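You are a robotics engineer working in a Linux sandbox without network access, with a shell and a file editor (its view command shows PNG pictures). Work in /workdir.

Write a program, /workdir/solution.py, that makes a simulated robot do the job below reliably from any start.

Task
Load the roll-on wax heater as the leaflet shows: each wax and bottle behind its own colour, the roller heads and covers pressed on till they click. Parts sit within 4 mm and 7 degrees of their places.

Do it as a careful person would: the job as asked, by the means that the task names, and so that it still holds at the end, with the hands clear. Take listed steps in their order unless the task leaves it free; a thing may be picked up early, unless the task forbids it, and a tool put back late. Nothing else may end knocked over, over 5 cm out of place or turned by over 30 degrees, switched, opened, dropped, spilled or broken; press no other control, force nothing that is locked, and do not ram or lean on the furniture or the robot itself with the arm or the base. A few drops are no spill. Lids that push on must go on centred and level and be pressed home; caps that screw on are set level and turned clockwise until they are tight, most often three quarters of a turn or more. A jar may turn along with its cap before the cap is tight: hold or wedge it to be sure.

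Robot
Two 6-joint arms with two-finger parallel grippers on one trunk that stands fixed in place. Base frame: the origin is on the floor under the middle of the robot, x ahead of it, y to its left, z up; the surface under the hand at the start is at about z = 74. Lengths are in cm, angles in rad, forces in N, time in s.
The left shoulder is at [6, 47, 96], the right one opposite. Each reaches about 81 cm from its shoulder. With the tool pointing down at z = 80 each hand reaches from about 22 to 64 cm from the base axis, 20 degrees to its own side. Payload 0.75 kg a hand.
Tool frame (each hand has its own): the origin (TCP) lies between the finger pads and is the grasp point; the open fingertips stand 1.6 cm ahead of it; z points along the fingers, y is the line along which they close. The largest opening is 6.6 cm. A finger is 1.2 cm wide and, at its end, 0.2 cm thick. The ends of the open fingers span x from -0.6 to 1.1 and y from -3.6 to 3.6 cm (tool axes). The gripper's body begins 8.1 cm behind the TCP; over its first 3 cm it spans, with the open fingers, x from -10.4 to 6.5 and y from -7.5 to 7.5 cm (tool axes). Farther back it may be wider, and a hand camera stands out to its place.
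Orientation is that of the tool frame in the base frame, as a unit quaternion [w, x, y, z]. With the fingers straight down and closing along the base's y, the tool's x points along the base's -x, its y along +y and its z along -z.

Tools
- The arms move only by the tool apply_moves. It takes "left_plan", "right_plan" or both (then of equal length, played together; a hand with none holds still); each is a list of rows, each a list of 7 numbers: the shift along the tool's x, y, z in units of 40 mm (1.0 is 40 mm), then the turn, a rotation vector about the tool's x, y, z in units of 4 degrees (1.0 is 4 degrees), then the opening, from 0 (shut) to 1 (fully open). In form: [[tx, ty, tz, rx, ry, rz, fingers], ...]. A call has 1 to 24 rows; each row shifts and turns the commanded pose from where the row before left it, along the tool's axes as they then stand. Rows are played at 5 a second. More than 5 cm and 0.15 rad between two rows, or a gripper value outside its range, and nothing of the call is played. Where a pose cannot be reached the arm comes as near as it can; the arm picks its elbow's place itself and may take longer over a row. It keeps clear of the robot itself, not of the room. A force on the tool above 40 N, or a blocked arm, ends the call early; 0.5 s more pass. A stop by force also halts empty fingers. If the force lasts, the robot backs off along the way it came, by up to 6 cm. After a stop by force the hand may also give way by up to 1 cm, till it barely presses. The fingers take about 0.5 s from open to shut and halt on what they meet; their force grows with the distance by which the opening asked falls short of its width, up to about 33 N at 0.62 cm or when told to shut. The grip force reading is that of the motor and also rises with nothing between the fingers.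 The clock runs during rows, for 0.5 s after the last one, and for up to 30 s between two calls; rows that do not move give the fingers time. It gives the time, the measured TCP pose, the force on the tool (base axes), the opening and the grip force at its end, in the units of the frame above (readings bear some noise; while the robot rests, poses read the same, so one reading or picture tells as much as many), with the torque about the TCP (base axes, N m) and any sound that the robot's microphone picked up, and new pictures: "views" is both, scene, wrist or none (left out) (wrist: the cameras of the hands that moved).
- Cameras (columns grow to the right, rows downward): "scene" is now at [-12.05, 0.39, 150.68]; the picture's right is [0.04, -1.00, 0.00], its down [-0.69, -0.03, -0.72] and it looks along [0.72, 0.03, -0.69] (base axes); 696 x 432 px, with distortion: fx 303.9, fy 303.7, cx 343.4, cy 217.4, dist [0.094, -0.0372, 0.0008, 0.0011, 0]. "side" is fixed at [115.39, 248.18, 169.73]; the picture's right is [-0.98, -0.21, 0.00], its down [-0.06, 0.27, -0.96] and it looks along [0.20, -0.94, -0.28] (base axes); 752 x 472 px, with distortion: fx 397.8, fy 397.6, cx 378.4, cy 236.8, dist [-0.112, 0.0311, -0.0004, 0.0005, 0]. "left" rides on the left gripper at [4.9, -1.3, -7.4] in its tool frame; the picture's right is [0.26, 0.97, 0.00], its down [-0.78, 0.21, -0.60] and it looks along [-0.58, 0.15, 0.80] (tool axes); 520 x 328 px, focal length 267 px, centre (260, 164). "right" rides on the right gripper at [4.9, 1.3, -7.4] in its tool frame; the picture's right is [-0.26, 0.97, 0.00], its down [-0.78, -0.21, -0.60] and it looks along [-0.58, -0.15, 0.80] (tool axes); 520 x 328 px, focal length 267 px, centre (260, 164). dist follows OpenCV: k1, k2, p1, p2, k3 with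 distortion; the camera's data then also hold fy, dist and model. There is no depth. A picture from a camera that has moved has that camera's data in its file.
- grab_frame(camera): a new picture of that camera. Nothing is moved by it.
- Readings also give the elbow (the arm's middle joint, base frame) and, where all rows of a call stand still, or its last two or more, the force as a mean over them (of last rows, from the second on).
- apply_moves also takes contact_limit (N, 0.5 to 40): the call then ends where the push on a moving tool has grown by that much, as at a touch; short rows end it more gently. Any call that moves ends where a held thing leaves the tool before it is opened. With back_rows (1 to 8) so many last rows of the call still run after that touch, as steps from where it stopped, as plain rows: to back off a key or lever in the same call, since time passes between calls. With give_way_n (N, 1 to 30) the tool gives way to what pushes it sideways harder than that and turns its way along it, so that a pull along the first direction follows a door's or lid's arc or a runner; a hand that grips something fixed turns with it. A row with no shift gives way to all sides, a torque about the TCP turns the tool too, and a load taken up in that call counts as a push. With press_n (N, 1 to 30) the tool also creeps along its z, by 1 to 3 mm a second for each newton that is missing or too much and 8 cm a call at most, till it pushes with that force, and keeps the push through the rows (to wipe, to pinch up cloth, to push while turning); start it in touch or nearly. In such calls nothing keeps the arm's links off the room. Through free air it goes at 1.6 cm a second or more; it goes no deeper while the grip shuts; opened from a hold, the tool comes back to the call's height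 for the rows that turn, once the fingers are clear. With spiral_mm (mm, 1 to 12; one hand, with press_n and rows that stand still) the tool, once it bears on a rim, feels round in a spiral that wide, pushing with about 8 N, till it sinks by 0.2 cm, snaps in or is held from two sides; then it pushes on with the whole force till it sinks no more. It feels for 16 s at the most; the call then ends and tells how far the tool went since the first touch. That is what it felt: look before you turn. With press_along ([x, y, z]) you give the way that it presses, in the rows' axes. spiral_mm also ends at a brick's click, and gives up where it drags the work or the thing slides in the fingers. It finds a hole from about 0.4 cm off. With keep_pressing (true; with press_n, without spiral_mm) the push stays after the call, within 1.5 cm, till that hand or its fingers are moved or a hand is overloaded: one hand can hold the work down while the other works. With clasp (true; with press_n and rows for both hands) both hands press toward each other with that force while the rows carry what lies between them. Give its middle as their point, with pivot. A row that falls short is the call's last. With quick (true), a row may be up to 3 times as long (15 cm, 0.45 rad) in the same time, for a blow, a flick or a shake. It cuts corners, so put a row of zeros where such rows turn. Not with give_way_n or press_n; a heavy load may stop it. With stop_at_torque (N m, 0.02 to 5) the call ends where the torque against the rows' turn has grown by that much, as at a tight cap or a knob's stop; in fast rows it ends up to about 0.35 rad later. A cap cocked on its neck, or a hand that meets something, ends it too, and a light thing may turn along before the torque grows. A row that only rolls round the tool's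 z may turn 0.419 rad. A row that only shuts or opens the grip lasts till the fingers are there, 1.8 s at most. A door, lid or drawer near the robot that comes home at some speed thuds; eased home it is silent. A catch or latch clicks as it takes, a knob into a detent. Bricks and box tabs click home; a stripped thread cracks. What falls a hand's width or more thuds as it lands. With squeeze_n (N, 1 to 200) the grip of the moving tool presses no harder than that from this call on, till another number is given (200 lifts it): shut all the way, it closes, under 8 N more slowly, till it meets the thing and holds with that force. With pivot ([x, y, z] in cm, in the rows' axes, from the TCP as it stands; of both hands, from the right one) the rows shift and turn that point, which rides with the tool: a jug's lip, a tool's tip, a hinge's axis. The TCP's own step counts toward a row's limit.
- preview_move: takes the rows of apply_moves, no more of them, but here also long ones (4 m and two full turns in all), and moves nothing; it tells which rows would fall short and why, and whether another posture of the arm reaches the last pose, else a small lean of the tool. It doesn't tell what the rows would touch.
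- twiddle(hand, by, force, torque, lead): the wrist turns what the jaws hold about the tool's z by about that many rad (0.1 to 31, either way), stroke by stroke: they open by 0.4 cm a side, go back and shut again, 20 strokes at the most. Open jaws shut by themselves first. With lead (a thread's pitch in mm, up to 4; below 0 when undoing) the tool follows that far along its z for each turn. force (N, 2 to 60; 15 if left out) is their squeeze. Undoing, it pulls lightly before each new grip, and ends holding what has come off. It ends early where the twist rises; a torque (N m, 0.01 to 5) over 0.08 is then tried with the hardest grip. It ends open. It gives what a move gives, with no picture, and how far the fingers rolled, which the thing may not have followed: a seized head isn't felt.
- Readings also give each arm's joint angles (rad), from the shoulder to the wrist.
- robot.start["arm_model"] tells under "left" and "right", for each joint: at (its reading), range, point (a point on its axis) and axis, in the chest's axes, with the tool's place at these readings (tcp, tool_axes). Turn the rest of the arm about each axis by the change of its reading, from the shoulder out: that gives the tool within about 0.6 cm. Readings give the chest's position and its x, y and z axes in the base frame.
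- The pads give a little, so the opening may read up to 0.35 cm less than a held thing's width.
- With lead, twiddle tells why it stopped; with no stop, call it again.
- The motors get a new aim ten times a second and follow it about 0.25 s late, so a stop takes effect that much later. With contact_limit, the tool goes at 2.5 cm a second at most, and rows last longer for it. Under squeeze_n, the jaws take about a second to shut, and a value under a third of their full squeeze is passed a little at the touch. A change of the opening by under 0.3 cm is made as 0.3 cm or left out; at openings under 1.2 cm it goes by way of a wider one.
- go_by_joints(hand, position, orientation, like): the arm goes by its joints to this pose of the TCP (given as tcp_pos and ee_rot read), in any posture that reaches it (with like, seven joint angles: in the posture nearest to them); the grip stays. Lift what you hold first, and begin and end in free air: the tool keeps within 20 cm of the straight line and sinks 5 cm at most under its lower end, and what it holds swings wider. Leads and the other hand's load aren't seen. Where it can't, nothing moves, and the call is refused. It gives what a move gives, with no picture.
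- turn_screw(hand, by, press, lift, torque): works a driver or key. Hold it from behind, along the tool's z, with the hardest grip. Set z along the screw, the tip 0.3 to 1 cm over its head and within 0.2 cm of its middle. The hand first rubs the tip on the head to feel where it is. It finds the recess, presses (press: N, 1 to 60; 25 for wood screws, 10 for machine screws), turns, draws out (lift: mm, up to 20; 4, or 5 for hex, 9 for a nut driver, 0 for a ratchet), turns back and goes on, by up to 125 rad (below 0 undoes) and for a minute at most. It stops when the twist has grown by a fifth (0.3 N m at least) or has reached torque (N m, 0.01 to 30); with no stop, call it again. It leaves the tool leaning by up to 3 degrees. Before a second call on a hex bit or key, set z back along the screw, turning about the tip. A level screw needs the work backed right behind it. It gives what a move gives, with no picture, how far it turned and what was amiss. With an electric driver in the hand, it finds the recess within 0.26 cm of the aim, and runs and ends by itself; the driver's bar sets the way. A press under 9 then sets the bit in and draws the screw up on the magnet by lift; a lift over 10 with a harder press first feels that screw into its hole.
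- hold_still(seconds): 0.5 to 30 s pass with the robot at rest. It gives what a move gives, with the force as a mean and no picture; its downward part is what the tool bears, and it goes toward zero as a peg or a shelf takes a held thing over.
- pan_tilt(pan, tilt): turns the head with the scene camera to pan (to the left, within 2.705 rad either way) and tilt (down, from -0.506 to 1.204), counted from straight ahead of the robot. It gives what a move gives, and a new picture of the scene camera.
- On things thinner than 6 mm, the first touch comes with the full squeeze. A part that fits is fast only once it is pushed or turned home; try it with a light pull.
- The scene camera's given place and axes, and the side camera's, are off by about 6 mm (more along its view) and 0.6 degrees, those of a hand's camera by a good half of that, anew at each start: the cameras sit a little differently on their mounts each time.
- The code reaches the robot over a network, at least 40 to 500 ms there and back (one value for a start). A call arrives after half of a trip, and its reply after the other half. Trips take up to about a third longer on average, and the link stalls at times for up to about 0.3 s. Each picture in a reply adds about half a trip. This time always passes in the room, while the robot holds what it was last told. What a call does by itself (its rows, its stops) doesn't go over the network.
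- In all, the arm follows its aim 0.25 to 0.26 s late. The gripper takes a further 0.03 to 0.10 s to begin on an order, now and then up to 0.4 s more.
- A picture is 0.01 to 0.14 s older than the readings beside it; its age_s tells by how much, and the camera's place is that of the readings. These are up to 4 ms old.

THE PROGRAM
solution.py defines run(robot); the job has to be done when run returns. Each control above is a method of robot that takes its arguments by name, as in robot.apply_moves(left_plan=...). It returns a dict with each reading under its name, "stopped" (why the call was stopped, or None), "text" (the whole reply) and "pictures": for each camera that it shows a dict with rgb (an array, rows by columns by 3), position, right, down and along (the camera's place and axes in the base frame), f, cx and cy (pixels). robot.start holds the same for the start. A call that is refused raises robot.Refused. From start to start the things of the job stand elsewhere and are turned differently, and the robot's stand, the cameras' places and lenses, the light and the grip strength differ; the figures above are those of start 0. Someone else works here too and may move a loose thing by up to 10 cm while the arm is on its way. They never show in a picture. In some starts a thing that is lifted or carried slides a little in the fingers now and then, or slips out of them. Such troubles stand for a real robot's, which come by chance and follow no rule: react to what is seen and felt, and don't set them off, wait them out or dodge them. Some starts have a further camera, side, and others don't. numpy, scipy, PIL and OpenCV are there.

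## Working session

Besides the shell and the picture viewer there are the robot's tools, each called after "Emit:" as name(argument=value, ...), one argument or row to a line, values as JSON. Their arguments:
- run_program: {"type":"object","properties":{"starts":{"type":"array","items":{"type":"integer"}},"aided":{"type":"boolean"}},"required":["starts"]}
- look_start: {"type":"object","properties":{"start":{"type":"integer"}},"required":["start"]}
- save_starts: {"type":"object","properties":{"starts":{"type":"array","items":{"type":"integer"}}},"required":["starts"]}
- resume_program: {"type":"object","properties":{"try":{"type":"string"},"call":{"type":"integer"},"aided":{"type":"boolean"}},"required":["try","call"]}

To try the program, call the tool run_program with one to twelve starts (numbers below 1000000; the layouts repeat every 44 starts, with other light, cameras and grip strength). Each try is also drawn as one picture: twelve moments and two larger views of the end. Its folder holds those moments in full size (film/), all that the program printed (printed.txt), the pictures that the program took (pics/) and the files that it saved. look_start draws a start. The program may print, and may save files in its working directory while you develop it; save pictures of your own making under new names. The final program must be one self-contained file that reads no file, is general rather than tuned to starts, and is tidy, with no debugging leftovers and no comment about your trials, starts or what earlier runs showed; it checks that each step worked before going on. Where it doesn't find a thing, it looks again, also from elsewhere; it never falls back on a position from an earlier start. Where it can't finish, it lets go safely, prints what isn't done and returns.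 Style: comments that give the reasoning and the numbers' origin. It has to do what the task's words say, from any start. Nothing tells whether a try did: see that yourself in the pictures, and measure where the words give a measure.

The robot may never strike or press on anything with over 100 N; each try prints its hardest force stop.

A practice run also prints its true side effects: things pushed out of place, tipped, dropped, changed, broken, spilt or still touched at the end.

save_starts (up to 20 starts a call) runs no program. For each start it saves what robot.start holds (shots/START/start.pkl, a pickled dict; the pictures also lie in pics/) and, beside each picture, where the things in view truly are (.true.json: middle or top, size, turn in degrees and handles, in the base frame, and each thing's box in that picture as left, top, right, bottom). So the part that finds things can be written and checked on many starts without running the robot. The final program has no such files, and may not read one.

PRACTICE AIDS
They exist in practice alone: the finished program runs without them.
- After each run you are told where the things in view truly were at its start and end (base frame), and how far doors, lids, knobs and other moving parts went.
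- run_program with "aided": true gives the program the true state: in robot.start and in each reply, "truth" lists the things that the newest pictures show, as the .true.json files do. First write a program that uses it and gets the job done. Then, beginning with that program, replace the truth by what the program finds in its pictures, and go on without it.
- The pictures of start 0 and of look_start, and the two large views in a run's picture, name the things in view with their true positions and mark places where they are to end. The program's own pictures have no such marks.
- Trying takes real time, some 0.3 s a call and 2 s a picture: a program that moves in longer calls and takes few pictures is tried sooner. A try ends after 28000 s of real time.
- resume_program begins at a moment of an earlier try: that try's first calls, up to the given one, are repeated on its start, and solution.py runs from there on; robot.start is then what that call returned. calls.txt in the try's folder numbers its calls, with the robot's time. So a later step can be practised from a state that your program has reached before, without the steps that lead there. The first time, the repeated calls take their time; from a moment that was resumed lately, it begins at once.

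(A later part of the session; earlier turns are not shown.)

```bash
cd /workdir && cat src/h_take.py
```

```text
class Grip:
    """How a hand is to take a part: the tool's pose in the part's frame, and the part's width there.

    The fingers open by `spare` a side. `hold` is the part's pose in the tool once they have shut."""

    def __init__(self, hand, tool, width, spare=0.9, hold=None):
        self.hand, self.tool, self.width = hand, tool, width
        self.opening, self.hold = min(width + 2 * spare, WIDEST), hold or tool.inverse()

    def like(self, other):
        """Whether the two close along the same line of the part, the same way round."""
        return other is None or self.hold.R[1] @ other.hold.R[1] > 0.99

    def change(self, other):
        """By how many whole degrees the tool has to turn from the other grip to this one."""
        return 0 if other is None else int(np.degrees(np.linalg.norm(self.tool.twist_from(other.tool)[:3])))


class Taker(Docker):
    """Picks parts up, and stands those on the table that cannot go to their seats as they are."""
    TILTS = (0, -10, 10, -18, 18, -25, 25, -32, 32)

    def setting(self, hand, seat, hold, spare=12, yaws=None):
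        """How to turn a part that is held like this on its seat: (cost, yaw), or None.

        Ahead of the grip, the readings' error in that posture and the true hold are not known yet:
        hence the `spare` degrees for the joints, and a third as many millimetres for the hand.
        `yaws` are given where the hand is there already, so that its present error holds."""
        place, options = self.place_of(seat), []
        for yaw in yaws or seat.kind.yaws:
            tool = place * standing(0, 0, 0, yaw) * hold.inverse()
            error, heights = hand.error if yaws else hand.recalled(tool), (0, max(seat.kind.entry + 3, seat.kind.over + 2))
            if all(hand.leeway(tool.shifted(height * EZ), error) > spare for height in heights):
                beside = [body for body in self.loaded if not (seat.below and body is seat.below.part)]
                room = gap(hand.bodies(tool, seat.kind.opening)[:2], [*beside, self.PLINTH], 2.0)
                if room > 0.15 + spare / 30:
                    # The gripper's long side is best turned away from the other hand, which watches.
                    options.append((8 * (2 - room) + 2 * abs(hand.joints(tool)[5]) + 2 * hand.side * tool.R[1, 0], yaw))
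        return min(options, default=None)

    def elbow_room(self, part, grip):
        """How far, up to 1 cm, the hand stays from other things as it comes in for this grip.

        The arm refuses to come within a centimetre of the robot's plinth, so that counts as nearer."""
        tool = part.pose * grip.tool
        way = [grip.hand.bodies(tool.shifted(-back * tool.R[:, 2]), grip.opening) for back in (0, 3, 7)]
        return min(gap(way[0] + way[1], self.things(part), 1), gap(sum(way, []), [self.PLINTH], 2) - 1)

    def qualms(self, hand, tool):
        """The cost of a grip for each time that one within 3 cm and 12 degrees of it has failed."""
        misses = [tool.twist_from(pose) for other, pose in self.failures if other is hand]
        return 20 * sum(np.linalg.norm(m[3:]) < 3 and np.linalg.norm(m[:3]) < np.radians(12) for m in misses)

    def plan(self, seat, part, before=None):
        """The plainest grip in which a hand can bring a standing part to the seat, or None.

        A tilt about the line of closing brings the wrist nearer at no cost. A tip across that
        line tips the part as the fingers shut, so it is kept for what is out of reach otherwise."""
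        kind, options, best = seat.kind, [], (np.inf, None)
        tips = [0] if kind.shape.round else [0, -6, 6, -12, 12, -17, 17, -22, 22, -27, 27]
        for hand, yaw, tilt, tip in itertools.product([before.hand] if before else self.hands, kind.yaws, self.TILTS, tips):
            grip = Grip(hand, kind.grip(yaw, tilt, tip), kind.thickness, hold=kind.grip(yaw, tilt).inverse())
            tool = part.pose * grip.tool
            if part.pose.lean < 12 and grip.like(before) and hand.reaches(tool, 5) \
                    and hand.reaches(tool.shifted(-4 * tool.R[:, 2])):
                cost = abs(tilt) + 1.5 * abs(tip) + 2 * abs(hand.joints(tool)[5])
                options.append((cost + self.qualms(hand, tool) + grip.change(before), grip))
        for cost, grip in sorted(options, key=lambda o: o[0]):
            if cost > best[0]:
                break
            room = self.elbow_room(part, grip)
            setting = room > 0.3 and self.setting(grip.hand, seat, grip.hold, 9 if before and not grip.change(before) else 12)
            if setting and cost + setting[0] + 30 * (1 - room) < best[0]:
                best = (cost + setting[0] + 30 * (1 - room), grip)
        return best[1]

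    @staticmethod
    def turns_left(shape, R):
        """How many quarter turns about a line of closing a part in this attitude is from standing."""
        if abs(R[2, 2]) > 0.7:
            return 0 if R[2, 2] > 0 else 2
        return 1 if shape.size[np.argmin(np.abs(R[2, :2]))] < WIDEST - 0.5 else 1.9

    def headroom(self, tool):
        """How far the gripper's body, which begins 8.1 cm behind the TCP, is above the trays' rims."""
        points = gripper_shape(WIDEST).hull
        return tool.carry(points[points[:, 2] < -8])[:, 2].min() - self.RIMS

    def benches(self, hand):
        """Bare table: in the 40 cm wide aisle that the dock came from, and nearer than the trays."""
        return [np.array([x, y, TABLE]) for x, y in (
            (42, self.aisle + 13 * hand.side), (42, self.aisle), (29, 29 * hand.side), (29, 39 * hand.side))]

    def awkwardness(self, part, pose):
        """What it would cost to stand a part up from this pose, coming from over its top end.

        The gripper can lean 36 degrees with its long side down, and 57 with its camera down."""
        if pose.lean < 45:
            return 0
        # A cover on its broad side has to go by way of its narrow one, so it is rolled instead.
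        end = 0 if part.shape.clear and abs(pose.R[2, 1]) > 0.7 else 2
        heading, cost = turn(EZ, np.degrees(np.arctan2(*pose.R[1::-1, end]))), 0
        for R in (turn(EY, 36) @ DOWN, turn(EY, 57) @ turn(EZ, 180) @ DOWN):
            tool = Pose(Body(part.shape, pose).middle, heading @ R)
            cost += min([2 * max(20 - hand.leeway(tool), 0) for hand in self.hands if hand.reaches(tool, 4)
                         and gap(hand.bodies(tool, WIDEST)[:2], self.things(part), 2) == 2], default=60)
        return cost

    def landing(self, hand, part, hold):
        """Where to put down a part that is held like this: (cost, its pose there), or None.

        A squat part need not be turned all the way: from 28 degrees it falls upright by itself.
        If the grip allows no attitude of rest, the part is put down as it hangs from an upright tool."""
        shape, options, best = part.shape, [], (np.inf, None)
        leaning = [turn(EX, lean) for lean in (-28, 28) if shape.size[2] < 1.3 * shape.size[1]]
        rests = [R @ turn(EZ, end) for R in shape.rests + leaning for end in range(0, 360, 90 if shape.round else 180)]
        for R, cost in [*zip(rests, itertools.repeat(0)), (DOWN @ hold.R, 600)]:
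            tool = shape.resting(R, self.HOME.p) * hold.inverse()
            tilt, headroom = 180 - tool.lean, self.headroom(tool)
            if abs(tool.R[2, 1]) > 0.26 or tilt > 92 or headroom < 0.3:
                continue
            cost += 150 * self.turns_left(shape, R) + 30 * (0.7 < R[2, 2] < 0.99) + tilt ** 2 / 200 + 10 * max(2 - headroom, 0)
            for (rank, bench), yaw in itertools.product(enumerate(self.benches(hand)), range(0, 360, 30)):
                pose = shape.resting(turn(EZ, yaw) @ R, bench)
                leeway = min(hand.leeway((pose * hold.inverse()).shifted(height * EZ)) for height in (0, 6))
                # A standing part gains nothing by coming back to where it was.
                idle = part.pose.lean < 30 and np.linalg.norm(bench - part.pose.p) < 6
                if leeway > 3:
                    options.append((cost + 4 * rank + 2 * max(20 - leeway, 0) + 40 * idle, pose))
        for cost, pose in sorted(options, key=lambda o: o[0]):
            if cost >= best[0]:
                break
            cost += self.awkwardness(part, pose)
            if cost < best[0] and gap([Body(shape, pose)], self.things(part), 3.5) == 3.5 \
                    and gap(hand.bodies(pose * hold.inverse(), WIDEST)[:2], [*self.things(part), self.PLINTH], 2) == 2:
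                best = (cost, pose)
        return best[1] and best

    @staticmethod
    def grasps(part, axis, R):
        """Where a tool that is turned like this in a part's frame can shut along one of its axes:
        (cost, width, TCP). Among close neighbours it comes less far down, or takes it near an end."""
        shape = part.shape
        length, shoulder = shape.size[0], shape.blocks[0, 5]
        if shape.size[axis] > WIDEST - 0.6:
            # A hand piece is too long for the fingers, but the collar on its shoulders is not.
            # Their last 1.4 cm come down beside it, up against the shoulders.
            lead = min(R[2] @ corner for z in (1.7, 0.3) for corner in finger_corners(0, 1, z))
            point = (0, 0.5 * part.pose.R[2, 1] - R[1] @ (0.35, 0, 1.7), shoulder - lead)
            return [(40 + 40 * max(R[2, 2], -0.4), (length + 5.8) / 2, point)] if not shape.clear and R[2, 2] < 0.15 else []
        points = [(0, (0, 0, shoulder / 2)), (2, (0, 0, 0.8 * shoulder)), (12, (0, 0, shoulder - 0.4))]
        if part.pose.lean < 30 and not shape.round:
            points += [(cost + 10, (x, 0, z)) for cost, (_, _, z) in points for x in (0.9 - length / 2, length / 2 - 0.9)]
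        return [(cost, shape.size[axis], np.where(np.arange(3) == axis, shape.size[2] / 2 * EZ, point) - R @ (0.35, 0, 1.1))
                for cost, point in points]

    def plan_move(self, part, before=None):
        """The grip that brings a part to a bench nearest to standing, however it lies; or None."""
        shape, options, tried, best = part.shape, [], set(), (np.inf, None)
        for axis, sign, tilt in itertools.product(range(2 + shape.clear), (1, -1), range(-60, 61, 6)):
            closing = sign * part.pose.R[:, axis]
            if abs(closing[2]) > 0.5:
                continue
            ahead = turn(closing, tilt) @ unit(closing * closing[2] - EZ)
            R = np.c_[np.cross(closing, ahead), closing, ahead]
            for cost, width, point in self.grasps(part, axis, part.pose.R.T @ R):
                tool = Pose(part.pose.carry(point), R)
                tool = tool.shifted(max(TABLE + 0.5 - (tool.p + fingertip(R, width + 1))[2], 0) * EZ)
                for hand, spare in itertools.product([before.hand] if before else self.hands, (0.9, 0.45)):
                    grip = Grip(hand, part.pose.inverse() * tool, width, spare)
                    if grip.like(before) and all(hand.reaches(tool.shifted(-back * ahead), 1 if before else 4) for back in (0, 5)):
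                        options.append((cost + tilt ** 2 / 170 + 50 * (width + 1.6 - grip.opening) + 2 * self.qualms(hand, tool), grip))
        for cost, grip in sorted(options, key=lambda o: o[0]):
            # No single turn gains more than a quarter.
            if cost + 150 * np.ceil(max(self.turns_left(shape, part.pose.R) - 1, 0)) > best[0]:
                break
            # Of the grips that differ only in where they take hold, the plainest that has room will do.
            key = (grip.hand, *grip.tool.R.round(2).flat)
            room = key not in tried and self.headroom(part.pose * grip.tool) > 0.3 and self.elbow_room(part, grip)
            if room > 0.1 and (before or grip.hand.reaches(self.lookout(part, grip))):
                tried.add(key)
                landing = self.landing(grip.hand, part, grip.hold)
                if landing and cost + landing[0] + 30 * (1 - room) < best[0]:
                    best = (cost + landing[0] + 30 * (1 - room), grip)
        return best[1]

    @staticmethod
    def way_back(tool, top):
        """The shift back along the tool's axis that brings the fingertips to the height `top`."""
        return (top - (tool.p + fingertip(tool.R))[2]) / abs(tool.R[2, 2]) * -tool.R[:, 2]

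    def lookout(self, part, grip):
        """The first look at a part is from above all loose things, in case one has been moved."""
        tool = part.pose * grip.tool
        way = self.way_back(tool, max(TRAY + 13, part.corners[:, 2].max() + 2.5))
        return self.raised(grip.hand, tool.shifted(way * min(1, 14 / np.linalg.norm(way))), 2.5)

    def seize(self, part, grip, plan):
        """Picks a part up. `plan` renews the grip for what its camera shows."""
        hand, tool = grip.hand, part.pose * grip.tool
        if gap(hand.bodies(tool), self.other(hand).bodies(), 8) < 8:
            self.park(self.other(hand))
        hand.fingers = 1
        self.confirm(hand, self.travel(hand, self.lookout(part, grip), views="wrist"), part)
        for attempt in range(5):
            grip = plan(grip)
            if grip is None:
                raise Trouble("the part is out of reach or hemmed in")
            # The next ones are from where the fingertips are 1 cm above its top.
            tool = part.pose * grip.tool
            way = self.way_back(tool, part.corners[:, 2].max() + 1)
            self.confirm(hand, hand.settle(tool.shifted(way), tool.R[:, 2], views="wrist"), part)
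            tool = part.pose * grip.tool
            miss = tool.shifted(way).twist_from(hand.pose)
            if np.linalg.norm(miss[3:]) < min(0.7, 0.2 + (grip.opening - grip.width) / 3 + 0.1 * attempt) \
                    and np.linalg.norm(miss[:3]) < np.radians(3 + attempt) and hand.reaches(tool, -2):
                break
        else:
            raise Trouble("the hand did not come to rest over the part")
        hand.fingers, hand.across, hand.hold = grip.opening / WIDEST, grip.width, grip.hold
        # Near the table a fingertip may come down on a tray's rim; it is then deep enough.
        if hand.meets(tool.shifted(0.7 * way), tool, stride=1.0, contact_limit=14) and hand.pose.p[2] > tool.p[2] + 0.9:
            raise Trouble("the fingers met something on their way down")
        tip = abs((grip.hold * grip.tool).R[2, 1])
        if tip > 0.01:
            # The hand tips the part about its foot, loosely, so that the foot stays on the tray.
            # The outstretched arm sinks as it turns back, by some 6 % of the grip's height.
            hand.fingers = (grip.width + 0.35) / WIDEST
            foot = part.pose.p + (grip.width / 2 * tip + 0.06 * grip.tool.p[2]) * EZ
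            hand.go(Pose(foot - tool.R @ hand.hold.p, tool.R), stride=0.5, squeeze_n=4)
        hand.grip(0, squeeze_n=200)
        if not hand.grips:
            part.astray = True
            raise Trouble(f"the fingers missed the part (opening {hand.width:.1f} cm)")
        self.loose.remove(part)
        hand.held = part
        hand.go(self.raised(hand, hand.pose, 2.5), stride=1.5)
        self.check_grip(hand)

    def check_grip(self, hand):
        if not hand.grips:
            raise Trouble(f"the part has left the fingers (opening {hand.width:.1f} cm)")

    def set_down(self, hand):
        """Puts the held part on a bench, upright if the grip allows; it is then to be looked at anew."""
        part = hand.held
        landing = self.landing(hand, part, hand.hold)
        if landing is None:
            raise Trouble("there is no place to put the part down")

        def tool(height):
            return landing[1].shifted(height * EZ) * hand.hold.inverse()

        self.park(self.other(hand))
        self.carry(hand, self.raised(hand, tool(0), 2.5))
        self.check_grip(hand)
        hand.settle(tool(1.5), -EZ)
        hand.meets(tool(-0.6), stride=0.5, contact_limit=8)
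        hand.grip(WIDEST)
        hand.held, part.pose, part.astray = None, landing[1], True
        self.loose.append(part)
        hand.go(self.raised(hand, hand.pulled_in(hand.pose.shifted(-3 * hand.pose.R[:, 2] + EZ)), 2.5), stride=1.0)

    def plan_tow(self, part, width):
        """How to draw a part 9 cm toward a bench over bare table: (hand, tool, shift), or None.

        The tool leans away from the shoulder for reach, or against the way for room."""
        points, benches = part.pose.carry(part.shape.hull), np.array(sum(map(self.benches, self.hands), []))
        top = np.r_[points[points[:, 2] > points[:, 2].max() - 0.4, :2].mean(0), points[:, 2].max()]
        others, options = [*self.things(part), self.PLINTH], []
        for heading in range(0, 360, 15):
            way = turn(EZ, heading) @ (9, 0, 0)
            gain = np.linalg.norm(benches - top, axis=1).min() - np.linalg.norm(benches - top - way, axis=1).min()
            gaps = [gap([Body(part.shape, part.pose.shifted(share * way))], others, 2) for share in (0, 0.3, 0.6, 1)]
            # The trays begin 38 cm ahead, on either side of the aisle.
            bare = all(x < 35 or abs(y - self.aisle) < 17 for x, y, _ in (top, top + way / 2, top + way))
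            if gain > 2 and bare and min(gaps) > gaps[0] - 0.3 and gaps[-1] > 0.5:
                for hand, against, tilt, roll in itertools.product(self.hands, (0, 1), range(0, 50, 4), (0, 180)):
                    R = turn(EZ, heading + 180 if against else hand.facing(top)) @ turn(EY, -tilt) @ turn(EZ, roll) @ DOWN
                    options.append((tilt - 4 * gain - 8 * gaps[1], hand, Pose(top - fingertip(R), R), way))
        for _, hand, tool, way in sorted(options, key=lambda o: o[0]):
            stops = [tool.shifted(4 * EZ), tool, tool.shifted(way), tool.shifted(way + 5 * EZ)]
            if all(hand.reaches(pose, 4) for pose in stops) and self.headroom(tool) > 1 \
                    and all(gap(hand.bodies(pose, width), others, 1.3) == 1.3 for pose in stops):
                return hand, tool, way
        return None

    def tow(self, part, width=1.2):
        """Draws a part into the open with the fingertips pressing on its top; gives whether it could.

        This reaches farther than a grip, needs less room, and works however the part lies."""
        plan = self.plan_tow(part, width)
        if plan:
            hand, tool, way = plan
            self.park(self.other(hand))
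            hand.fingers = width / WIDEST
            self.travel(hand, tool.shifted(4 * EZ))
            hand.steady(tool.shifted(1.5 * EZ))
            part.pose = part.pose.shifted(way)
            hand.go(*(tool.shifted(share * way) for share in np.linspace(0, 1, 7)), push=-6 * EZ, stride=0.7)
            hand.go(tool.shifted(way + 5 * EZ), stride=1.5)
        return bool(plan)

    def take(self, seat):
        """Picks up a part for this seat and gives the hand, or None if none is to be had.

        A part that has fallen or is hemmed in, or else a neighbour of it, is first moved to a bench."""
        for _ in range(8):
            self.find_strays(seat.kind.shape)
            parts = sorted((body for body in self.loose if body.shape is seat.kind.shape), key=lambda b: b.pose.p[0])
            # One that lies askew in the seat has to go first.
            parts = [body for body in parts if np.linalg.norm((body.middle - self.place_of(seat).p)[:2]) < 3] or parts
            neighbours = [body for body in self.loose if body not in parts and gap([body], parts, 3) < 3]
            ways = [(part, partial(self.plan, seat, part), True) for part in parts] \
                + [(part, partial(self.plan_move, part), False) for part in parts + neighbours]
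            for part, plan, ready in ways:
                if grip := plan():
                    break
            else:
                # What seems out of reach may have been seen amiss, so it is looked at anew.
                for part in parts:
                    part.astray = True
                if any(map(self.tow, parts)):
                    continue
                return None
            tool = part.pose * grip.tool
            try:
                self.seize(part, grip, plan)
            except Trouble:
                self.failures.append((grip.hand, tool))
                raise
            if ready:
                return grip.hand
            self.set_down(grip.hand)
        return None
```

```bash
cd /workdir && cat tmp/rp.py | cut -c1-220; ls -t tmp/*.py | head -12; cat tmp/dbg.py | cut -c1-240
```

```text
exec(open('/workdir/tmp/dev.py').read())
def replay(run,seat):
    W,log=restored(run,seat)
    t,S=eval(open(f'/workdir/runs/{run}/state_{seat}.txt').read())
    idx=[i for i,r in enumerate(log) if r.get('time')==t]
    class Replay:
        def __init__(s): s.i=idx[-1]+1 if idx else 0; s.Refused=Exception
        def __getattr__(s,n):
            def f(**k):
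                while log[s.i]['call']!=n: s.i+=1
                r=log[s.i]; s.i+=1; s.last=r; return r
            return f
    W.robot=Replay()
    for h in W.hands: h.robot=W.robot
    return W,log
oldv=Hand.view
def v(h,r=None):
    h.lastview=oldv(h,r); return h.lastview
Hand.view=v
def f2(v): return '['+' '.join('%.2f'%x for x in np.ravel(v))+']'
def tw(t): return 'r'+f2(np.degrees(t[:3]))+' p'+f2(t[3:])
def seat_of(W,name): return [x for x in W.seats if x.name==name.replace('_',' ')][0]
tmp/x5.py
tmp/dbg.py
tmp/u7.py
tmp/u6.py
tmp/u5.py
tmp/v1.py
tmp/u4.py
tmp/u3.py
tmp/u2.py
tmp/u1.py
tmp/e6.py
tmp/t96.py


import time
LOG=open('debug.txt','w')
def say(*a): print(*a,file=LOG,flush=True)
def f2(v): return '['+' '.join('%.2f'%x for x in np.ravel(v))+']'
def tw(t): return 'r'+f2(np.degrees(t[:3]))+' p'+f2(t[3:])
def truth_rel(W,part,goalp=None):
    T=W.robot.truth
    if not T: return ''
    d=[t for t in T if 'dock' in t['name']]
    c=[t for t in T if shape_of(t['name']) and np.allclose(shape_of(t['name']).size,part.shape.size)]
    if not d or not c: return ''
    t=min(c,key=lambda t:np.linalg.norm(t['centre']-part.middle)); D=standing(*d[0]['centre'][:2],TABLE,d[0]['yaw'])
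    return 'true mid %s yaw %.0f tilt %.0f'%(f2(D.inverse().carry(t['centre'])),wrap(t['yaw']-d[0]['yaw'],180),t['tilt'])
def rel(W,b):
    P=W.dock.pose.inverse()*b.pose
    return 'mid %s foot %s yaw %.1f lean %.1f sup %.2f/%d'%(f2(P.carry((0,0,b.shape.size[2]/2))),f2(P.p),wrap(P.yaw,180),P.lean,b.support,b.shown)
def overlay(view,bodies,screens,sc=2):
    im=cv2.resize((255*(view.rgb[:,:,::-1]/255.)**.8).astype('u1'),None,fx=sc,fy=sc,interpolation=cv2.INTER_CUBIC)
    for b in bodies:
        t=Trace(view,b,[*bodies,*screens])
        if not len(t): continue
        t.search(3); w=t.misfit(.7)[2]
        for p,a,k in zip(t.pixels,t.along,w):
            p=(p+.5)*sc-.5
            cv2.line(im,tuple(((p-a*1.5)*8).astype(int)),tuple(((p+a*1.5)*8).astype(int)),(0,255,255) if k>.5 else (0,0,255),1,cv2.LINE_AA,3)
    return im[::-1,::-1]
def wrapm(cls,name):
    def deco(f):
        old=getattr(cls,name); setattr(cls,name,lambda *a,**k:f(old,*a,**k)); return f
    return deco
@wrapm(Loader,'measure')
def _(old,W,views,part,screens,*a,**k):
    if SINGLE and len(views)>1:
        for v in views:
            keep=[(b,b.pose) for b in W.loaded]; b=Body(part.shape,part.pose,part.spread); b.prior=part.prior
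            if part in W.loaded: continue
            old(W,[copy.copy(v)],b,screens,*a,**k); say('      single',rel(W,b))
            for x,p in keep: x.pose=p
    before=part.pose
    r=old(W,views,part,screens,*a,**k)
    say(f'   #{len(W.robot.log)} v{len(views)}',rel(W,part),truth_rel(W,part),'| chg',tw(part.pose.twist_from(before)))
    bodies=list({id(x):x for x in [part,*W.loaded]}.values())
    cv2.imwrite('m%04d.jpg'%len(W.robot.log),np.hstack([overlay(v,bodies,screens) for v in views]))
    P=lambda p:(p.p,p.R)
    (lambda x:0)((len(W.robot.log),[(v.rgb,P(v.frame),P(v.mount),v.focal,v.centre,np.packbits(v.free)) for v in views],[(b.shape.size,b.shape.spots[:1],P(b.pose)) for b in bodies],[(b.shape.size,b.shape.blocks,P(b.pose)) for b in screens]))
    return r
@wrapm(Surveyor,'confirm')
def _(old,W,hand,reply,part):
    b=part.pose
    try: old(W,hand,reply,part)
    except Trouble: say(f'  #{len(W.robot.log)} confirm False',[(f2(x.middle),x is part) for x in W.loose if x.astray]); raise
    say(f'  #{len(W.robot.log)} confirm True',tw(part.pose.twist_from(b)),'err',f2(hand.error[0]),f2(np.degrees(rotvec(hand.error[1]))))
def near_truth(W,part):
    c=[t for t in W.robot.truth if shape_of(t['name']) and np.allclose(shape_of(t['name']).size,part.shape.size)]
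    if not c: return ''
    t=min(c,key=lambda t:np.linalg.norm(t['centre']-part.middle)); return 'true %s tilt %s yaw %s'%(t['centre'],t['tilt'],t['yaw'])
@wrapm(Taker,'seize')
def _(old,W,part,grip,plan):
    t=part.pose*grip.tool
    say(f'  #{len(W.robot.log)} seize',plan.func.__name__,grip.hand.name,f2(part.middle),'lean %.0f tool tilt %.0f w %.1f/%.1f'%(part.pose.lean,180-t.lean,grip.width,grip.opening),near_truth(W,part))
    return old(W,part,grip,plan)
@wrapm(Taker,'set_down')
def _(old,W,hand):
    part=hand.held; old(W,hand); say(f'  #{len(W.robot.log)} set down',f2(part.middle),'lean %.0f'%part.pose.lean)
@wrapm(Surveyor,'inspect')
def _(old,W,guess,stray):
    n=len(W.robot.log); r=old(W,guess,stray)
    say(f'  #{n}-{len(W.robot.log)} inspect',f2(guess.middle),'lean %.0f sc %.2f ->'%(guess.pose.lean,guess.score),r and f2(r.middle)+' lean %.0f sup %.2f'%(r.pose.lean,r.support),near_truth(W,r or guess)); return r
_examine=examine; KEPT=[0]
def examine(views,shape,place,screens):
    P=lambda p:(p.p,p.R); KEPT[0]+=1
    pickle.dump(([(v.rgb,P(v.frame),P(v.prior),P(v.mount),v.spread,v.focal,v.centre,v.free) for v in views],shape.size,shape.spots[:1],place,[(b.shape.size,b.shape.spots[:1],P(b.pose)) for b in screens],TRUTH()),open('ex%02d.pkl'%KEPT[0],'w
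    r=_examine(views,shape,place,screens)
    cv2.imwrite('ex%02d.jpg'%KEPT[0],np.hstack([cv2.resize(v.rgb[::-1,::-1,::-1],None,fx=1,fy=1) for v in views])); return r
@wrapm(Arm,'play')
def _(old,h,*a,**k):
    try: r=old(h,*a,**k)
    except Trouble as e: say(f'  #{len(h.robot.log)} TROUBLE',e,h.robot.last['text'][:300].split('time:')[0]); raise
    extra={k:v for k,v in r.items() if 'sound' in k or 'hear' in k}
    if (VERBOSE and h.held) or extra or 'click' in r['text']: say(f'      #{len(h.robot.log)} {h.name[0]} miss',tw(h.read.twist_from(h.aim)),'F',f2(h.force),'w',h.width,extra or '')
    return r
@wrapm(Surveyor,'find_dock')
def _(old,W,*a,**k):
    old(W,*a,**k); say(f'#{len(W.robot.log)} dock',f2(W.dock.pose.p),'%.1f'%W.dock.pose.yaw,[(t['centre'],t['yaw']) for t in W.robot.truth if 'dock' in t['name']])
SINGLE=False; VERBOSE=True; SHOTS=[]
def snapshot(W):
    P=lambda p:(p.p.tolist(),p.R.tolist())
    idx=lambda b:[i for i,x in enumerate(W.seats) if x.kind.shape is b.shape][0]
    return dict(aisle=float(W.aisle),model=W.robot.start['arm_model'],dock=P(W.dock.pose),loose=[(idx(b),P(b.pose),0,float(getattr(b,'score',1))) for b in W.loose],
        seats=[(x.part and P(x.part.pose),x.done) for x in W.seats],
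        hands=[(P(h.mount),1.0,[e.tolist() for e in h.error],[(q.tolist(),[x.tolist() for x in e]) for q,e in h.errors],h.lag.tolist(),P(h.command),P(h.aim)) for h in W.hands])
def restore(robot,S):
    robot.start=dict(robot.start,arm_model=S['model'],pictures=dict(left=None,right=None)); robot.last=robot.start
    cal=Hand.calibrate; Hand.calibrate=lambda h,p:None; W=JOB(robot); Hand.calibrate=cal
    W.dock=Body(dock_shape(),Pose(*S['dock'])); W.aisle=S.get('aisle',0)
    for i,p,f,sc in S['loose']:
        b=Body(W.seats[i].kind.shape,Pose(*p),W.STANDING); b.finder=W.hands[f]; b.score=sc; W.loose.append(b)
    for x,(p,d) in zip(W.seats,S['seats']):
        if p: x.part=Body(x.kind.shape,Pose(*p),sigmas(0.2,0.7,0.04,0.03))
        x.done=d
    A=np.array
    for h,(m,ms,e,es,lag,c,a) in zip(W.hands,S['hands']):
        h.mount=Pose(*m); h.mount_support=ms; h.error=tuple(map(A,e)); h.errors=[(A(q),tuple(map(A,x))) for q,x in es]; h.lag=A(lag); h.command=Pose(*c); h.aim=Pose(*a)
    return W
STATE=None; JOB=Job
def work(robot):
    global TRUTH; TRUTH=lambda:robot.truth
    try:
        if STATE: W=restore(robot,STATE)
        else:
            W=Job(robot)
            if not W.prepare(): return
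        PRE(W)
        for seat in 2*W.seats[FIRST:NSEATS]:
            if seat.done or (seat.after and not seat.after.done): continue
            say(f'#{len(robot.log)} SEAT',seat.name,'t',robot.last['time'],'cpu %.0f'%time.process_time())
            SEEN.append(seat.name); open('state_%s.txt'%(seat.name.replace(' ','_')+'2'*(SEEN.count(seat.name)>1)),'w').write(repr((robot.last['time'],snapshot(W))))
            if seat.after is None or seat.after.done: W.fill(seat)
            if not seat.done and STOP: break
        W.let_go()
        for h in W.hands: W.park(h)
        _print('not done:',[x.name for x in W.seats[FIRST:NSEATS] if not x.done],'rss MB',__import__('resource').getrusage(0).ru_maxrss//1024)
    except Exception as e:
        import traceback; say(traceback.format_exc()); print(repr(e))
SEEN=[]; FIRST=0; PRE=lambda W:None
NSEATS=14; STOP=True
_print=print
def print(*a,**k):
    if 'file' not in k: say('!!!',*a)
    _print(*a,**k)
@wrapm(Surveyor,'survey')
def _(old,W):
    old(W); say(f'#{len(W.robot.log)} survey',[(f2(b.pose.p[:2]),round(float(b.score),2)) for b in W.loose],'missing',sum(W.missing().values()))

@wrapm(Loader,'poke')
def _(old,W,seat,height):
    n=len(W.robot.log); old(W,seat,height); say(f'  #{n}-{len(W.robot.log)} poke {height:.2f}')

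@wrapm(Taker,'tow')
def _(old,W,part):
    n=len(W.robot.log); a=part.middle; r=old(W,part); say(f'  #{n}-{len(W.robot.log)} tow',r,f2(a),f2(part.middle)); return r

@wrapm(Loader,'sticks')
def _(old,W,seat):
    r=old(W,seat); say(f'  #{len(W.robot.log)} sticks',r); return r
```

```bash
cd /workdir && cat src/f_table.py src/d_arm.py
```

```text
# ------------------------------------------------------------------ the table
class Kind:
    """A kind of part. Heights count from its foot.

    tips: how far down the fingertips come. They take it across its thickness, and stay above
    what receives it.
    rest: how high it sits on what receives it. entry: how far above that it first meets it.
    over: how far above that it is clear of all that it has to pass on the way."""

    def __init__(self, name, shape, tips, rest, entry, over=0, clicks=False):
        self.name, self.shape, self.tips, self.rest = name, shape, tips, rest
        self.entry, self.over, self.clicks, self.thickness = entry, max(over, entry), clicks, shape.size[1]
        # The fingers thicken outward, so among neighbours they open by no more than 9 mm a side.
        self.opening = self.thickness + 1.8
        self.yaws = range(0, 360, 30 if shape.round else 180)

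    @lru_cache(maxsize=None)
    def grip(self, yaw, tilt, tip=0):
        """The tool in the part's frame: tilted about the line of closing, tipped across it."""
        R = turn(EZ, yaw) @ turn(EX, tip) @ turn(EY, tilt) @ DOWN
        return Pose((0, 0, self.tips - fingertip(turn(EY, tilt) @ DOWN)[2]), R)


class Seat:
    """A place in or on a receiver: the dock, or the part in the seat `below`.

    It is filled only once that seat is, and the one that it shuts in (`after`)."""

    def __init__(self, name, kind, below=None, at=(0, 0), after=None):
        self.name, self.kind, self.below, self.after = name, kind, below, after or below
        self.offset, self.part, self.done = Pose((*at, kind.rest)), None, False
        self.foot = self.offset.p + (below.foot if below else 0)
        # Of the work on it: the hand, its reading at the seat, and the other hand's poses for watching.
        self.hand = self.reading = self.posts = None


def leaflet():
    """All seats in the leaflet's order. Within a step, the parts nearer in their tray come first."""
    piece = Kind("hand piece", piece_shape(), 5.0, PLATE, RIM - PLATE)
    head = Kind("roller head", head_shape(), 0.3, 9.8, 1.0, clicks=True)
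    cover = Kind("cover", cover_shape(), 3.0, 7.8, 0.7, over=5.4, clicks=True)
    pieces = {wax: Seat(f"{wax} hand piece", piece, at=SOCKETS[wax]) for wax in WAXES}
    cartridges = {wax: Seat(f"{wax} cartridge", Kind("cartridge", cartridge_shape(wax), 8.4, FLOOR, 8.5 - FLOOR),
                            pieces[wax]) for wax in ("aloe", "honey", "rose")}
    heads = {wax: Seat(f"{wax} roller head", head, cartridges[wax]) for wax in WAXES[::-1]}
    covers = [Seat(f"{wax} cover", cover, pieces[wax], after=heads[wax]) for wax in WAXES[::-1]]
    bottles = [Seat(f"{colour} bottle", Kind("bottle", bottle_shape(colour), 4.2, PLATE, RIM - PLATE), at=at)
               for colour, at in RINGS.items()]
    return [*pieces.values(), *cartridges.values(), *heads.values(), *covers, *bottles]


class Table:
    """What stands where, and the ways of the hands through it."""
    PLINTH = Body(plinth_shape(), Pose((6, 0, TABLE)))
    # The trays themselves are not modelled: a hand in free air stays above their rims.
    RIMS = TABLE + 1.2

    def __init__(self, robot):
        self.robot = robot
        self.hands = [Hand(robot, name) for name in ("left", "right")]
        for hand in self.hands:
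            hand.calibrate(robot.start["pictures"][hand.name])
        self.seats, self.loose, self.dock, self.aisle = leaflet(), [], None, 0
        self.failures = []

    @contextmanager
    def reported(self, step):
        """Ends a step that goes wrong, and says why."""
        try:
            yield
        except (Trouble, self.robot.Refused) as trouble:
            print(f"{step}: {trouble}")

    def other(self, hand):
        return self.hands[hand is self.hands[0]]

    @property
    def loaded(self):
        """The dock and the parts on it."""
        return ([self.dock] if self.dock else []) + [seat.part for seat in self.seats if seat.part]

    def things(self, *without):
        return [body for body in self.loaded + self.loose if body not in without]

    def place_of(self, seat):
        return (seat.below.part if seat.below else self.dock).pose * seat.offset

    def room(self, hand, pose, others=None):
        """How far a hand at this pose is from all things and from the other hand, or from `others`."""
        own = hand.bodies(pose)
        others = self.other(hand).bodies() if others is None else others
        lowest = min(body.pose.carry(body.shape.hull)[:, 2].min() for body in own)
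        return gap(own, [*self.things(), self.PLINTH, *others], min(lowest - self.RIMS, 5))

    def raised(self, hand, pose, room, way=EZ, others=()):
        """The pose, moved along `way` till the hand has this much room."""
        for height in np.arange(0, 22, 0.5):
            higher = hand.pulled_in(pose.shifted(height * way))
            if self.room(hand, higher, others) >= room:
                break
        return higher

    def travel(self, hand, goal, **options):
        """Brings a hand to a pose in free air, by the least detour that keeps 2.5 cm from everything.

        A detour goes up, or to the hand's own side, which is away from the other hand."""
        hand.catch_up()
        hand.error = hand.recalled(goal)
        start, goal = hand.as_true(hand.aim), hand.pulled_in(goal)
        # The goal was chosen before this error was known, which can shift a joint by 10 degrees.
        if -12 < hand.leeway(goal) < 0 and self.room(hand, hand.nearest(goal)) > 2:
            goal = hand.nearest(goal)
        least = min(2.5, self.room(hand, start) - 0.2, self.room(hand, goal) - 0.2)
        routes = []
        for rise, aside in [(None, 0), *sorted(itertools.product((0, 3, 6, 10, 15), (0, 4, 9)), key=sum)]:
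            route = [goal]
            if rise is not None:
                top = max(start.p[2], goal.p[2]) + rise
                route[:0] = [hand.pulled_in(pose.shifted((0, aside * hand.side, top - pose.p[2]))) for pose in (start, goal)]
            if not all(hand.reaches(pose, -3) for pose in route):
                continue
            spare = 0
            for pose in (pose for a, b in zip([start] + route, route) for pose in hand.between(a, b, 2.5)):
                # Only the first and last 4 cm may be as tight as the ends are.
                at_end = min(np.linalg.norm(pose.p - end.p) for end in (start, goal)) < 4
                spare = min(spare, self.room(hand, pose) - (least if at_end else 2.5))
                if spare < -1.2:
                    break
            routes.append((spare, route))
            if spare == 0:
                break
        spare, route = max(routes, key=lambda r: r[0], default=(-np.inf, None))
        if spare < -1.2:
            raise Trouble(f"the {hand.name} hand has no free way")
        return hand.go(*route, **options)

    def carry(self, hand, goal):
        """Travels with a part, which is kept low till 14 cm from the goal so that it cannot fall far.

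        The way has a centimetre more of room than others, for the arm's sag under the load."""
        hand.catch_up()
        steps = [hand.as_true(hand.aim)]
        for pose in hand.between(steps[0], goal, 2.5):
            pose = self.raised(hand, pose.shifted((steps[-1].p[2] - pose.p[2]) * EZ), 3.5)
            if np.linalg.norm((pose.p - goal.p)[:2]) < 14 or not hand.reaches(pose) or self.room(hand, pose) < 3.5:
                break
            rise = pose.p[2] - steps[-1].p[2]
            steps += [steps[-1].shifted(rise * EZ), pose] if rise > 0.7 else [pose]
        if steps[1:]:
            hand.go(*steps[1:])
        self.travel(hand, goal)

    def park(self, hand):
        """Beside its own shoulder a hand is out of the other's way and of the head camera's view."""
        place = Pose((24, 52 * hand.side, 100), DOWN)
        if np.linalg.norm(hand.pose.p - place.p) > 3:
            self.travel(hand, place)


# -------------------------------------------------------------------- arms
DOWN = np.diag([-1.0, 1.0, -1.0])
WIDEST = 6.6


class Trouble(Exception):
    """A step did not go as it should."""


class Contact(Trouble):
    """A move was ended by the force on the tool."""


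class Arm:
    """One arm. Poses given to it are true ones; it allows for the errors of its readings.

    Joints, in rad: waist, upper arm from the vertical, bend of the elbow, forearm roll, wrist
    pitch, tool roll. The last three meet in one point, so the joints follow in closed form."""
    # The ranges of robot.start["arm_model"] with a margin. Below 25 degrees of bend the elbow is
    # too near its full stretch, and below 20 degrees of pitch the two rolls fall in line.
    LOWEST = np.radians([-120, -60, 25, -165, 20, -168])
    HIGHEST = np.radians([120, 78, 150, 165, 122, 168])
    # Friction holds each joint this far short of its command (rad, going down and going up),
    # and the motors give way by this stiffness (N cm per rad). Both are read off the readings.
    LAG = np.array([[-2, -14, -7, -3, -3, -4], [2, 7, 6, 3, 4, 4]]) / 1000
    STIFFNESS = np.array([60, 240, 220, 25, 110, 10]) * 100.0
    # The longest step of a row (cm, rad): within the limits of apply_moves, and gentle to a load.
    STRIDE, SWING = 3.0, 0.12

    def __init__(self, robot, name):
        self.robot, self.name = robot, name
        self.side = 1 if name == "left" else -1
        model = robot.start["arm_model"][name]
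        points = np.array(model["point"] + [model["tcp"]]) + robot.start["chest position"]
        self.shoulder = points[1]
        self.upper, self.fore, self.hand = np.linalg.norm(np.diff(points[[1, 3, 5, 7]], axis=0), axis=1)
        self.note(robot.start)
        self.command = self.aim = self.read
        self.fingers, self.clicked, self.adrift = 1.0, False, 0
        self.lag, self.trim, self.trimmed = np.zeros(6), np.zeros(6), 0
        self.error = (np.zeros(3), np.eye(3))
        self.errors = [(self.joints(self.read), self.error)]

    def note(self, reply):
        w, x, y, z = reply[self.name + "_ee_rot"]
        self.read = Pose(reply[self.name + "_tcp_pos"], Rotation.from_quat([x, y, z, w]).as_matrix())
        self.width = reply[self.name + "_opening"]
        self.force = np.array(reply[self.name + "_force"], float)

    def wrist(self, pose):
        return pose.p - self.hand * pose.R[:, 2]

    def joints(self, pose):
        way = self.wrist(pose) - self.shoulder
        span = np.linalg.norm(way)
        waist, slope = np.arctan2(way[1], way[0]), np.arccos(way[2] / span)
        upper, fore = (slope + s * np.arccos(min((a * a + span * span - b * b) / (2 * a * span), 1))
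                       for s, a, b in ((-1, self.upper, self.fore), (1, self.fore, self.upper)))
        wrist = Rotation.from_euler("ZY", [waist, fore]).inv() * Rotation.from_matrix(pose.R)
        return np.r_[waist, upper, fore - upper, wrist.as_euler("ZYZ")]

    def forward(self, q):
        """The tool's pose at these joints, and how its twist follows from their changes."""
        upper, fore = Rotation.from_euler("ZY", [[q[0], q[1]], [q[0], q[1] + q[2]]]).as_matrix()
        R = fore @ Rotation.from_euler("ZYZ", q[3:]).as_matrix()
        elbow = self.shoulder + self.upper * upper[:, 2]
        wrist = elbow + self.fore * fore[:, 2]
        tool = Pose(wrist + self.hand * R[:, 2], R)
        axes = np.array([EZ, upper[:, 1], upper[:, 1], fore[:, 2], fore @ (-np.sin(q[3]), np.cos(q[3]), 0), R[:, 2]])
        levers = tool.p - np.array([self.shoulder, self.shoulder, elbow, wrist, wrist, wrist])
        return tool, np.c_[axes, np.cross(axes, levers)].T

    def leeway(self, pose, error=None):
        """How many degrees are left at this true pose to the joint that is nearest to its limit."""
        q = self.joints(self.as_read(pose, error))
        return np.degrees(np.minimum(q - self.LOWEST, self.HIGHEST - q).min())

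    def reaches(self, pose, spare=0.0):
        return self.leeway(pose) > spare

    def nearest(self, pose):
        """This true pose, with each joint brought into its range."""
        return self.as_true(self.forward(np.clip(self.joints(self.as_read(pose)), self.LOWEST, self.HIGHEST))[0])

    def recalled(self, pose):
        """The readings' error (shift, turn in tool axes) as seen in the likest posture; newer wins."""
        q = self.joints(pose)
        ages = np.arange(len(self.errors))[::-1]
        gaps = [np.linalg.norm(q - known) for known, _ in self.errors] + 0.15 * ages / (ages + 5.0)
        return self.errors[np.argmin(gaps)][1]

    def learn(self, view):
        """Keeps the error of the readings that a fitted picture of this hand shows."""
        self.error = (view.frame.p - view.read.p, view.read.R.T @ view.frame.R)
        self.errors.append((self.joints(view.read), self.error))

    def as_true(self, pose):
        return Pose(pose.p + self.error[0], pose.R @ self.error[1])

    def as_read(self, pose, error=None):
        shift, twist = error or self.error
        return Pose(pose.p - shift, pose.R @ twist.T)

    @property
    def pose(self):
        return self.as_true(self.read)

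    def between(self, a, b, stride):
        """Poses from a to b. The wrist goes straight, which keeps it within reach; the tool turns
        as it would by even steps of the joints, which keeps those within their ranges."""
        qa, qb, wa, wb = self.joints(a), self.joints(b), self.wrist(a), self.wrist(b)
        turning = np.linalg.norm(b.twist_from(a)[:3]) > 0.5 or np.abs(qb - qa).max() > 2.5
        for count in range(1, 200):
            poses = [a]
            for s in np.arange(1, count + 1) / count:
                R = self.forward(qa + s * (qb - qa))[0].R if turning else a.moved(s * b.twist_from(a)).R
                poses.append(Pose(wa + s * (wb - wa) + self.hand * R[:, 2], R))
            steps = np.array([n.twist_from(m) for m, n in zip(poses, poses[1:])])
            if np.all(np.linalg.norm(steps.reshape(-1, 2, 3), axis=2) <= (self.SWING, stride)):
                return poses[1:]

    def play(self, commands, still=0, **options):
        """Commands these poses row by row and rests for `still` rows. Gives the last reply."""
        path = [self.command, *commands]
        path += path[-1:] * still
        rows = [[*map(float, np.r_[step.p, np.degrees(rotvec(step.R))] / 4), float(self.fingers)]
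                for step in (a.inverse() * b for a, b in itertools.pairwise(path))]
        self.command, views = path[-1], options.pop("views", "none")
        for first in range(0, len(rows), 24):
            reply = self.robot.apply_moves(**{self.name + "_plan": rows[first:first + 24]}, **options,
                                           views=views if first + 24 >= len(rows) else "none")
            self.note(reply)
            self.clicked |= any(word in str(reply.get("heard")) for word in ("snap", "click"))
            if reply["stopped"] or "out of reach" in reply["text"]:
                why = reply["stopped"] or "out of reach"
                # A call that ends early leaves the command where the tool is, or level with it on its way.
                self.command, self.aim, self.adrift = self.read, self.read, 2
                row = re.search(r"row (\d+).*on the row's line", why)
                if row and commands:
                    last = min(first + int(row[1]), len(commands))
                    way = unit(path[last].p - path[last - 1].p)
                    self.command = path[last].shifted(way * (way @ (self.read.p - path[last].p)))
                raise (Contact if "force" in why else Trouble)(f"the {self.name} arm: {why.split(';')[0]}")
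        return reply

    def catch_up(self):
        """In free air the tool rests within 1.5 cm and 2.5 degrees of its aim. If it is farther off,
        a stop has left the command elsewhere than was thought.

        An empty hand keeps within half of that, which is checked on its next two ways after a stop."""
        miss, share = self.read.twist_from(self.aim), 1.0
        if self.adrift and self.fingers:
            self.adrift, share = self.adrift - 1, 0.5
        if np.linalg.norm(miss[:3]) > np.radians(2.5) * share or np.linalg.norm(miss[3:]) > 1.5 * share:
            self.command, self.aim = self.command.moved(miss), self.read

    def lead(self, start, aim, push=(0, 0, 0)):
        """The command that brings the tool from `start` to `aim` against the joints' friction,
        and there pushes with the force `push` (N, base axes).

        A joint with less than one step of its encoder to go (1.5 mrad) keeps its present lead."""
        q = self.joints(aim)
        way = q - self.joints(start)
        self.lag = np.select([way < -0.0015, way > 0.0015], self.LAG, self.lag)
        give = self.forward(q)[1][3:].T @ push / self.STIFFNESS
        return self.forward(q + self.lag + give)[0].moved(self.trim)

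    def go(self, *poses, stride=STRIDE, push=(0, 0, 0), **options):
        """Moves through these true poses, to within a few millimetres."""
        aims = [self.as_read(pose) for pose in poses]
        if not all(self.reaches(pose, -4) for pose in poses):
            raise Trouble(f"a pose is beyond the {self.name} arm's reach")
        if np.linalg.norm(aims[-1].p - self.read.p) > 15:
            self.trim, self.trimmed = np.zeros(6), 0
        commands = [self.command]
        for aim in aims:
            start = ([self.aim] + self.between(self.aim, aim, stride))[-2]
            commands += self.between(commands[-1], self.lead(start, aim, push), stride)
            self.aim = aim
        return self.play(commands[1:], still=1, **options)

    def meets(self, *poses, **options):
        """Moves like `go`; gives whether a force ended the move."""
        try:
            self.go(*poses, **options)
        except Contact:
            return True
        return False

    def run_up(self, pose, heading):
        """Poses by which every joint comes to `pose` from the side that it leaves behind when the
        tool goes on along `heading`. So its friction and its play act alike each time."""
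        q = self.joints(pose)
        onward = np.r_[np.sign(self.joints(pose.shifted(heading)) - q)[:5], 1]
        back = self.forward(q - onward * (0.004, 0.016, 0.012, 0.005, 0.006, 0.025))[0]
        return back, back, pose

    def settle(self, pose, heading, **options):
        """Comes to a pose in free air, and trims away the mean of the misses so far.

        Each call ends about 1 mm and 0.3 degrees off by chance, so a later miss counts for less."""
        reply = self.go(*self.run_up(pose, heading), stride=1.0, **options)
        self.trim = self.trim + self.aim.twist_from(self.read) / (self.trimmed + 1.3)
        self.trimmed = min(self.trimmed + 1, 2)
        return reply

    def steady(self, pose):
        """Settles twice from above at a new place, where earlier misses count for little."""
        self.trimmed = 0
        for _ in range(2):
            self.settle(pose, -EZ)

    def feel_round(self):
        """Presses down and lets the robot's spiral search take the held part from a rim into its hole."""
        # A search that has found the hole ends as a stop.
        with suppress(Trouble):
            self.play([], still=2, press_n=9, spiral_mm=4, press_along=list(map(float, -self.pose.R[2])))
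            # One that runs out of time leaves the command aside, where it has last led the tool.
            aside = self.read.twist_from(self.aim) * (1, 1, 1, 1, 1, 0)
            self.command, self.aim = self.command.moved(aside), self.aim.moved(aside)

    def pulled_in(self, pose):
        """The pose, shifted level toward the shoulder as far as the arm's length asks."""
        for _ in range(40):
            if self.joints(self.as_read(pose))[2] > self.LOWEST[2] + 0.05:
                break
            pose = pose.shifted(0.5 * unit((self.shoulder - self.wrist(pose)) * (1, 1, 0)))
        return pose

    def grip(self, width, **options):
        """Sets the opening (cm) and waits for the fingers."""
        self.fingers = np.clip(width / WIDEST, 0, 1)
        return self.play([], still=3, **options)
```

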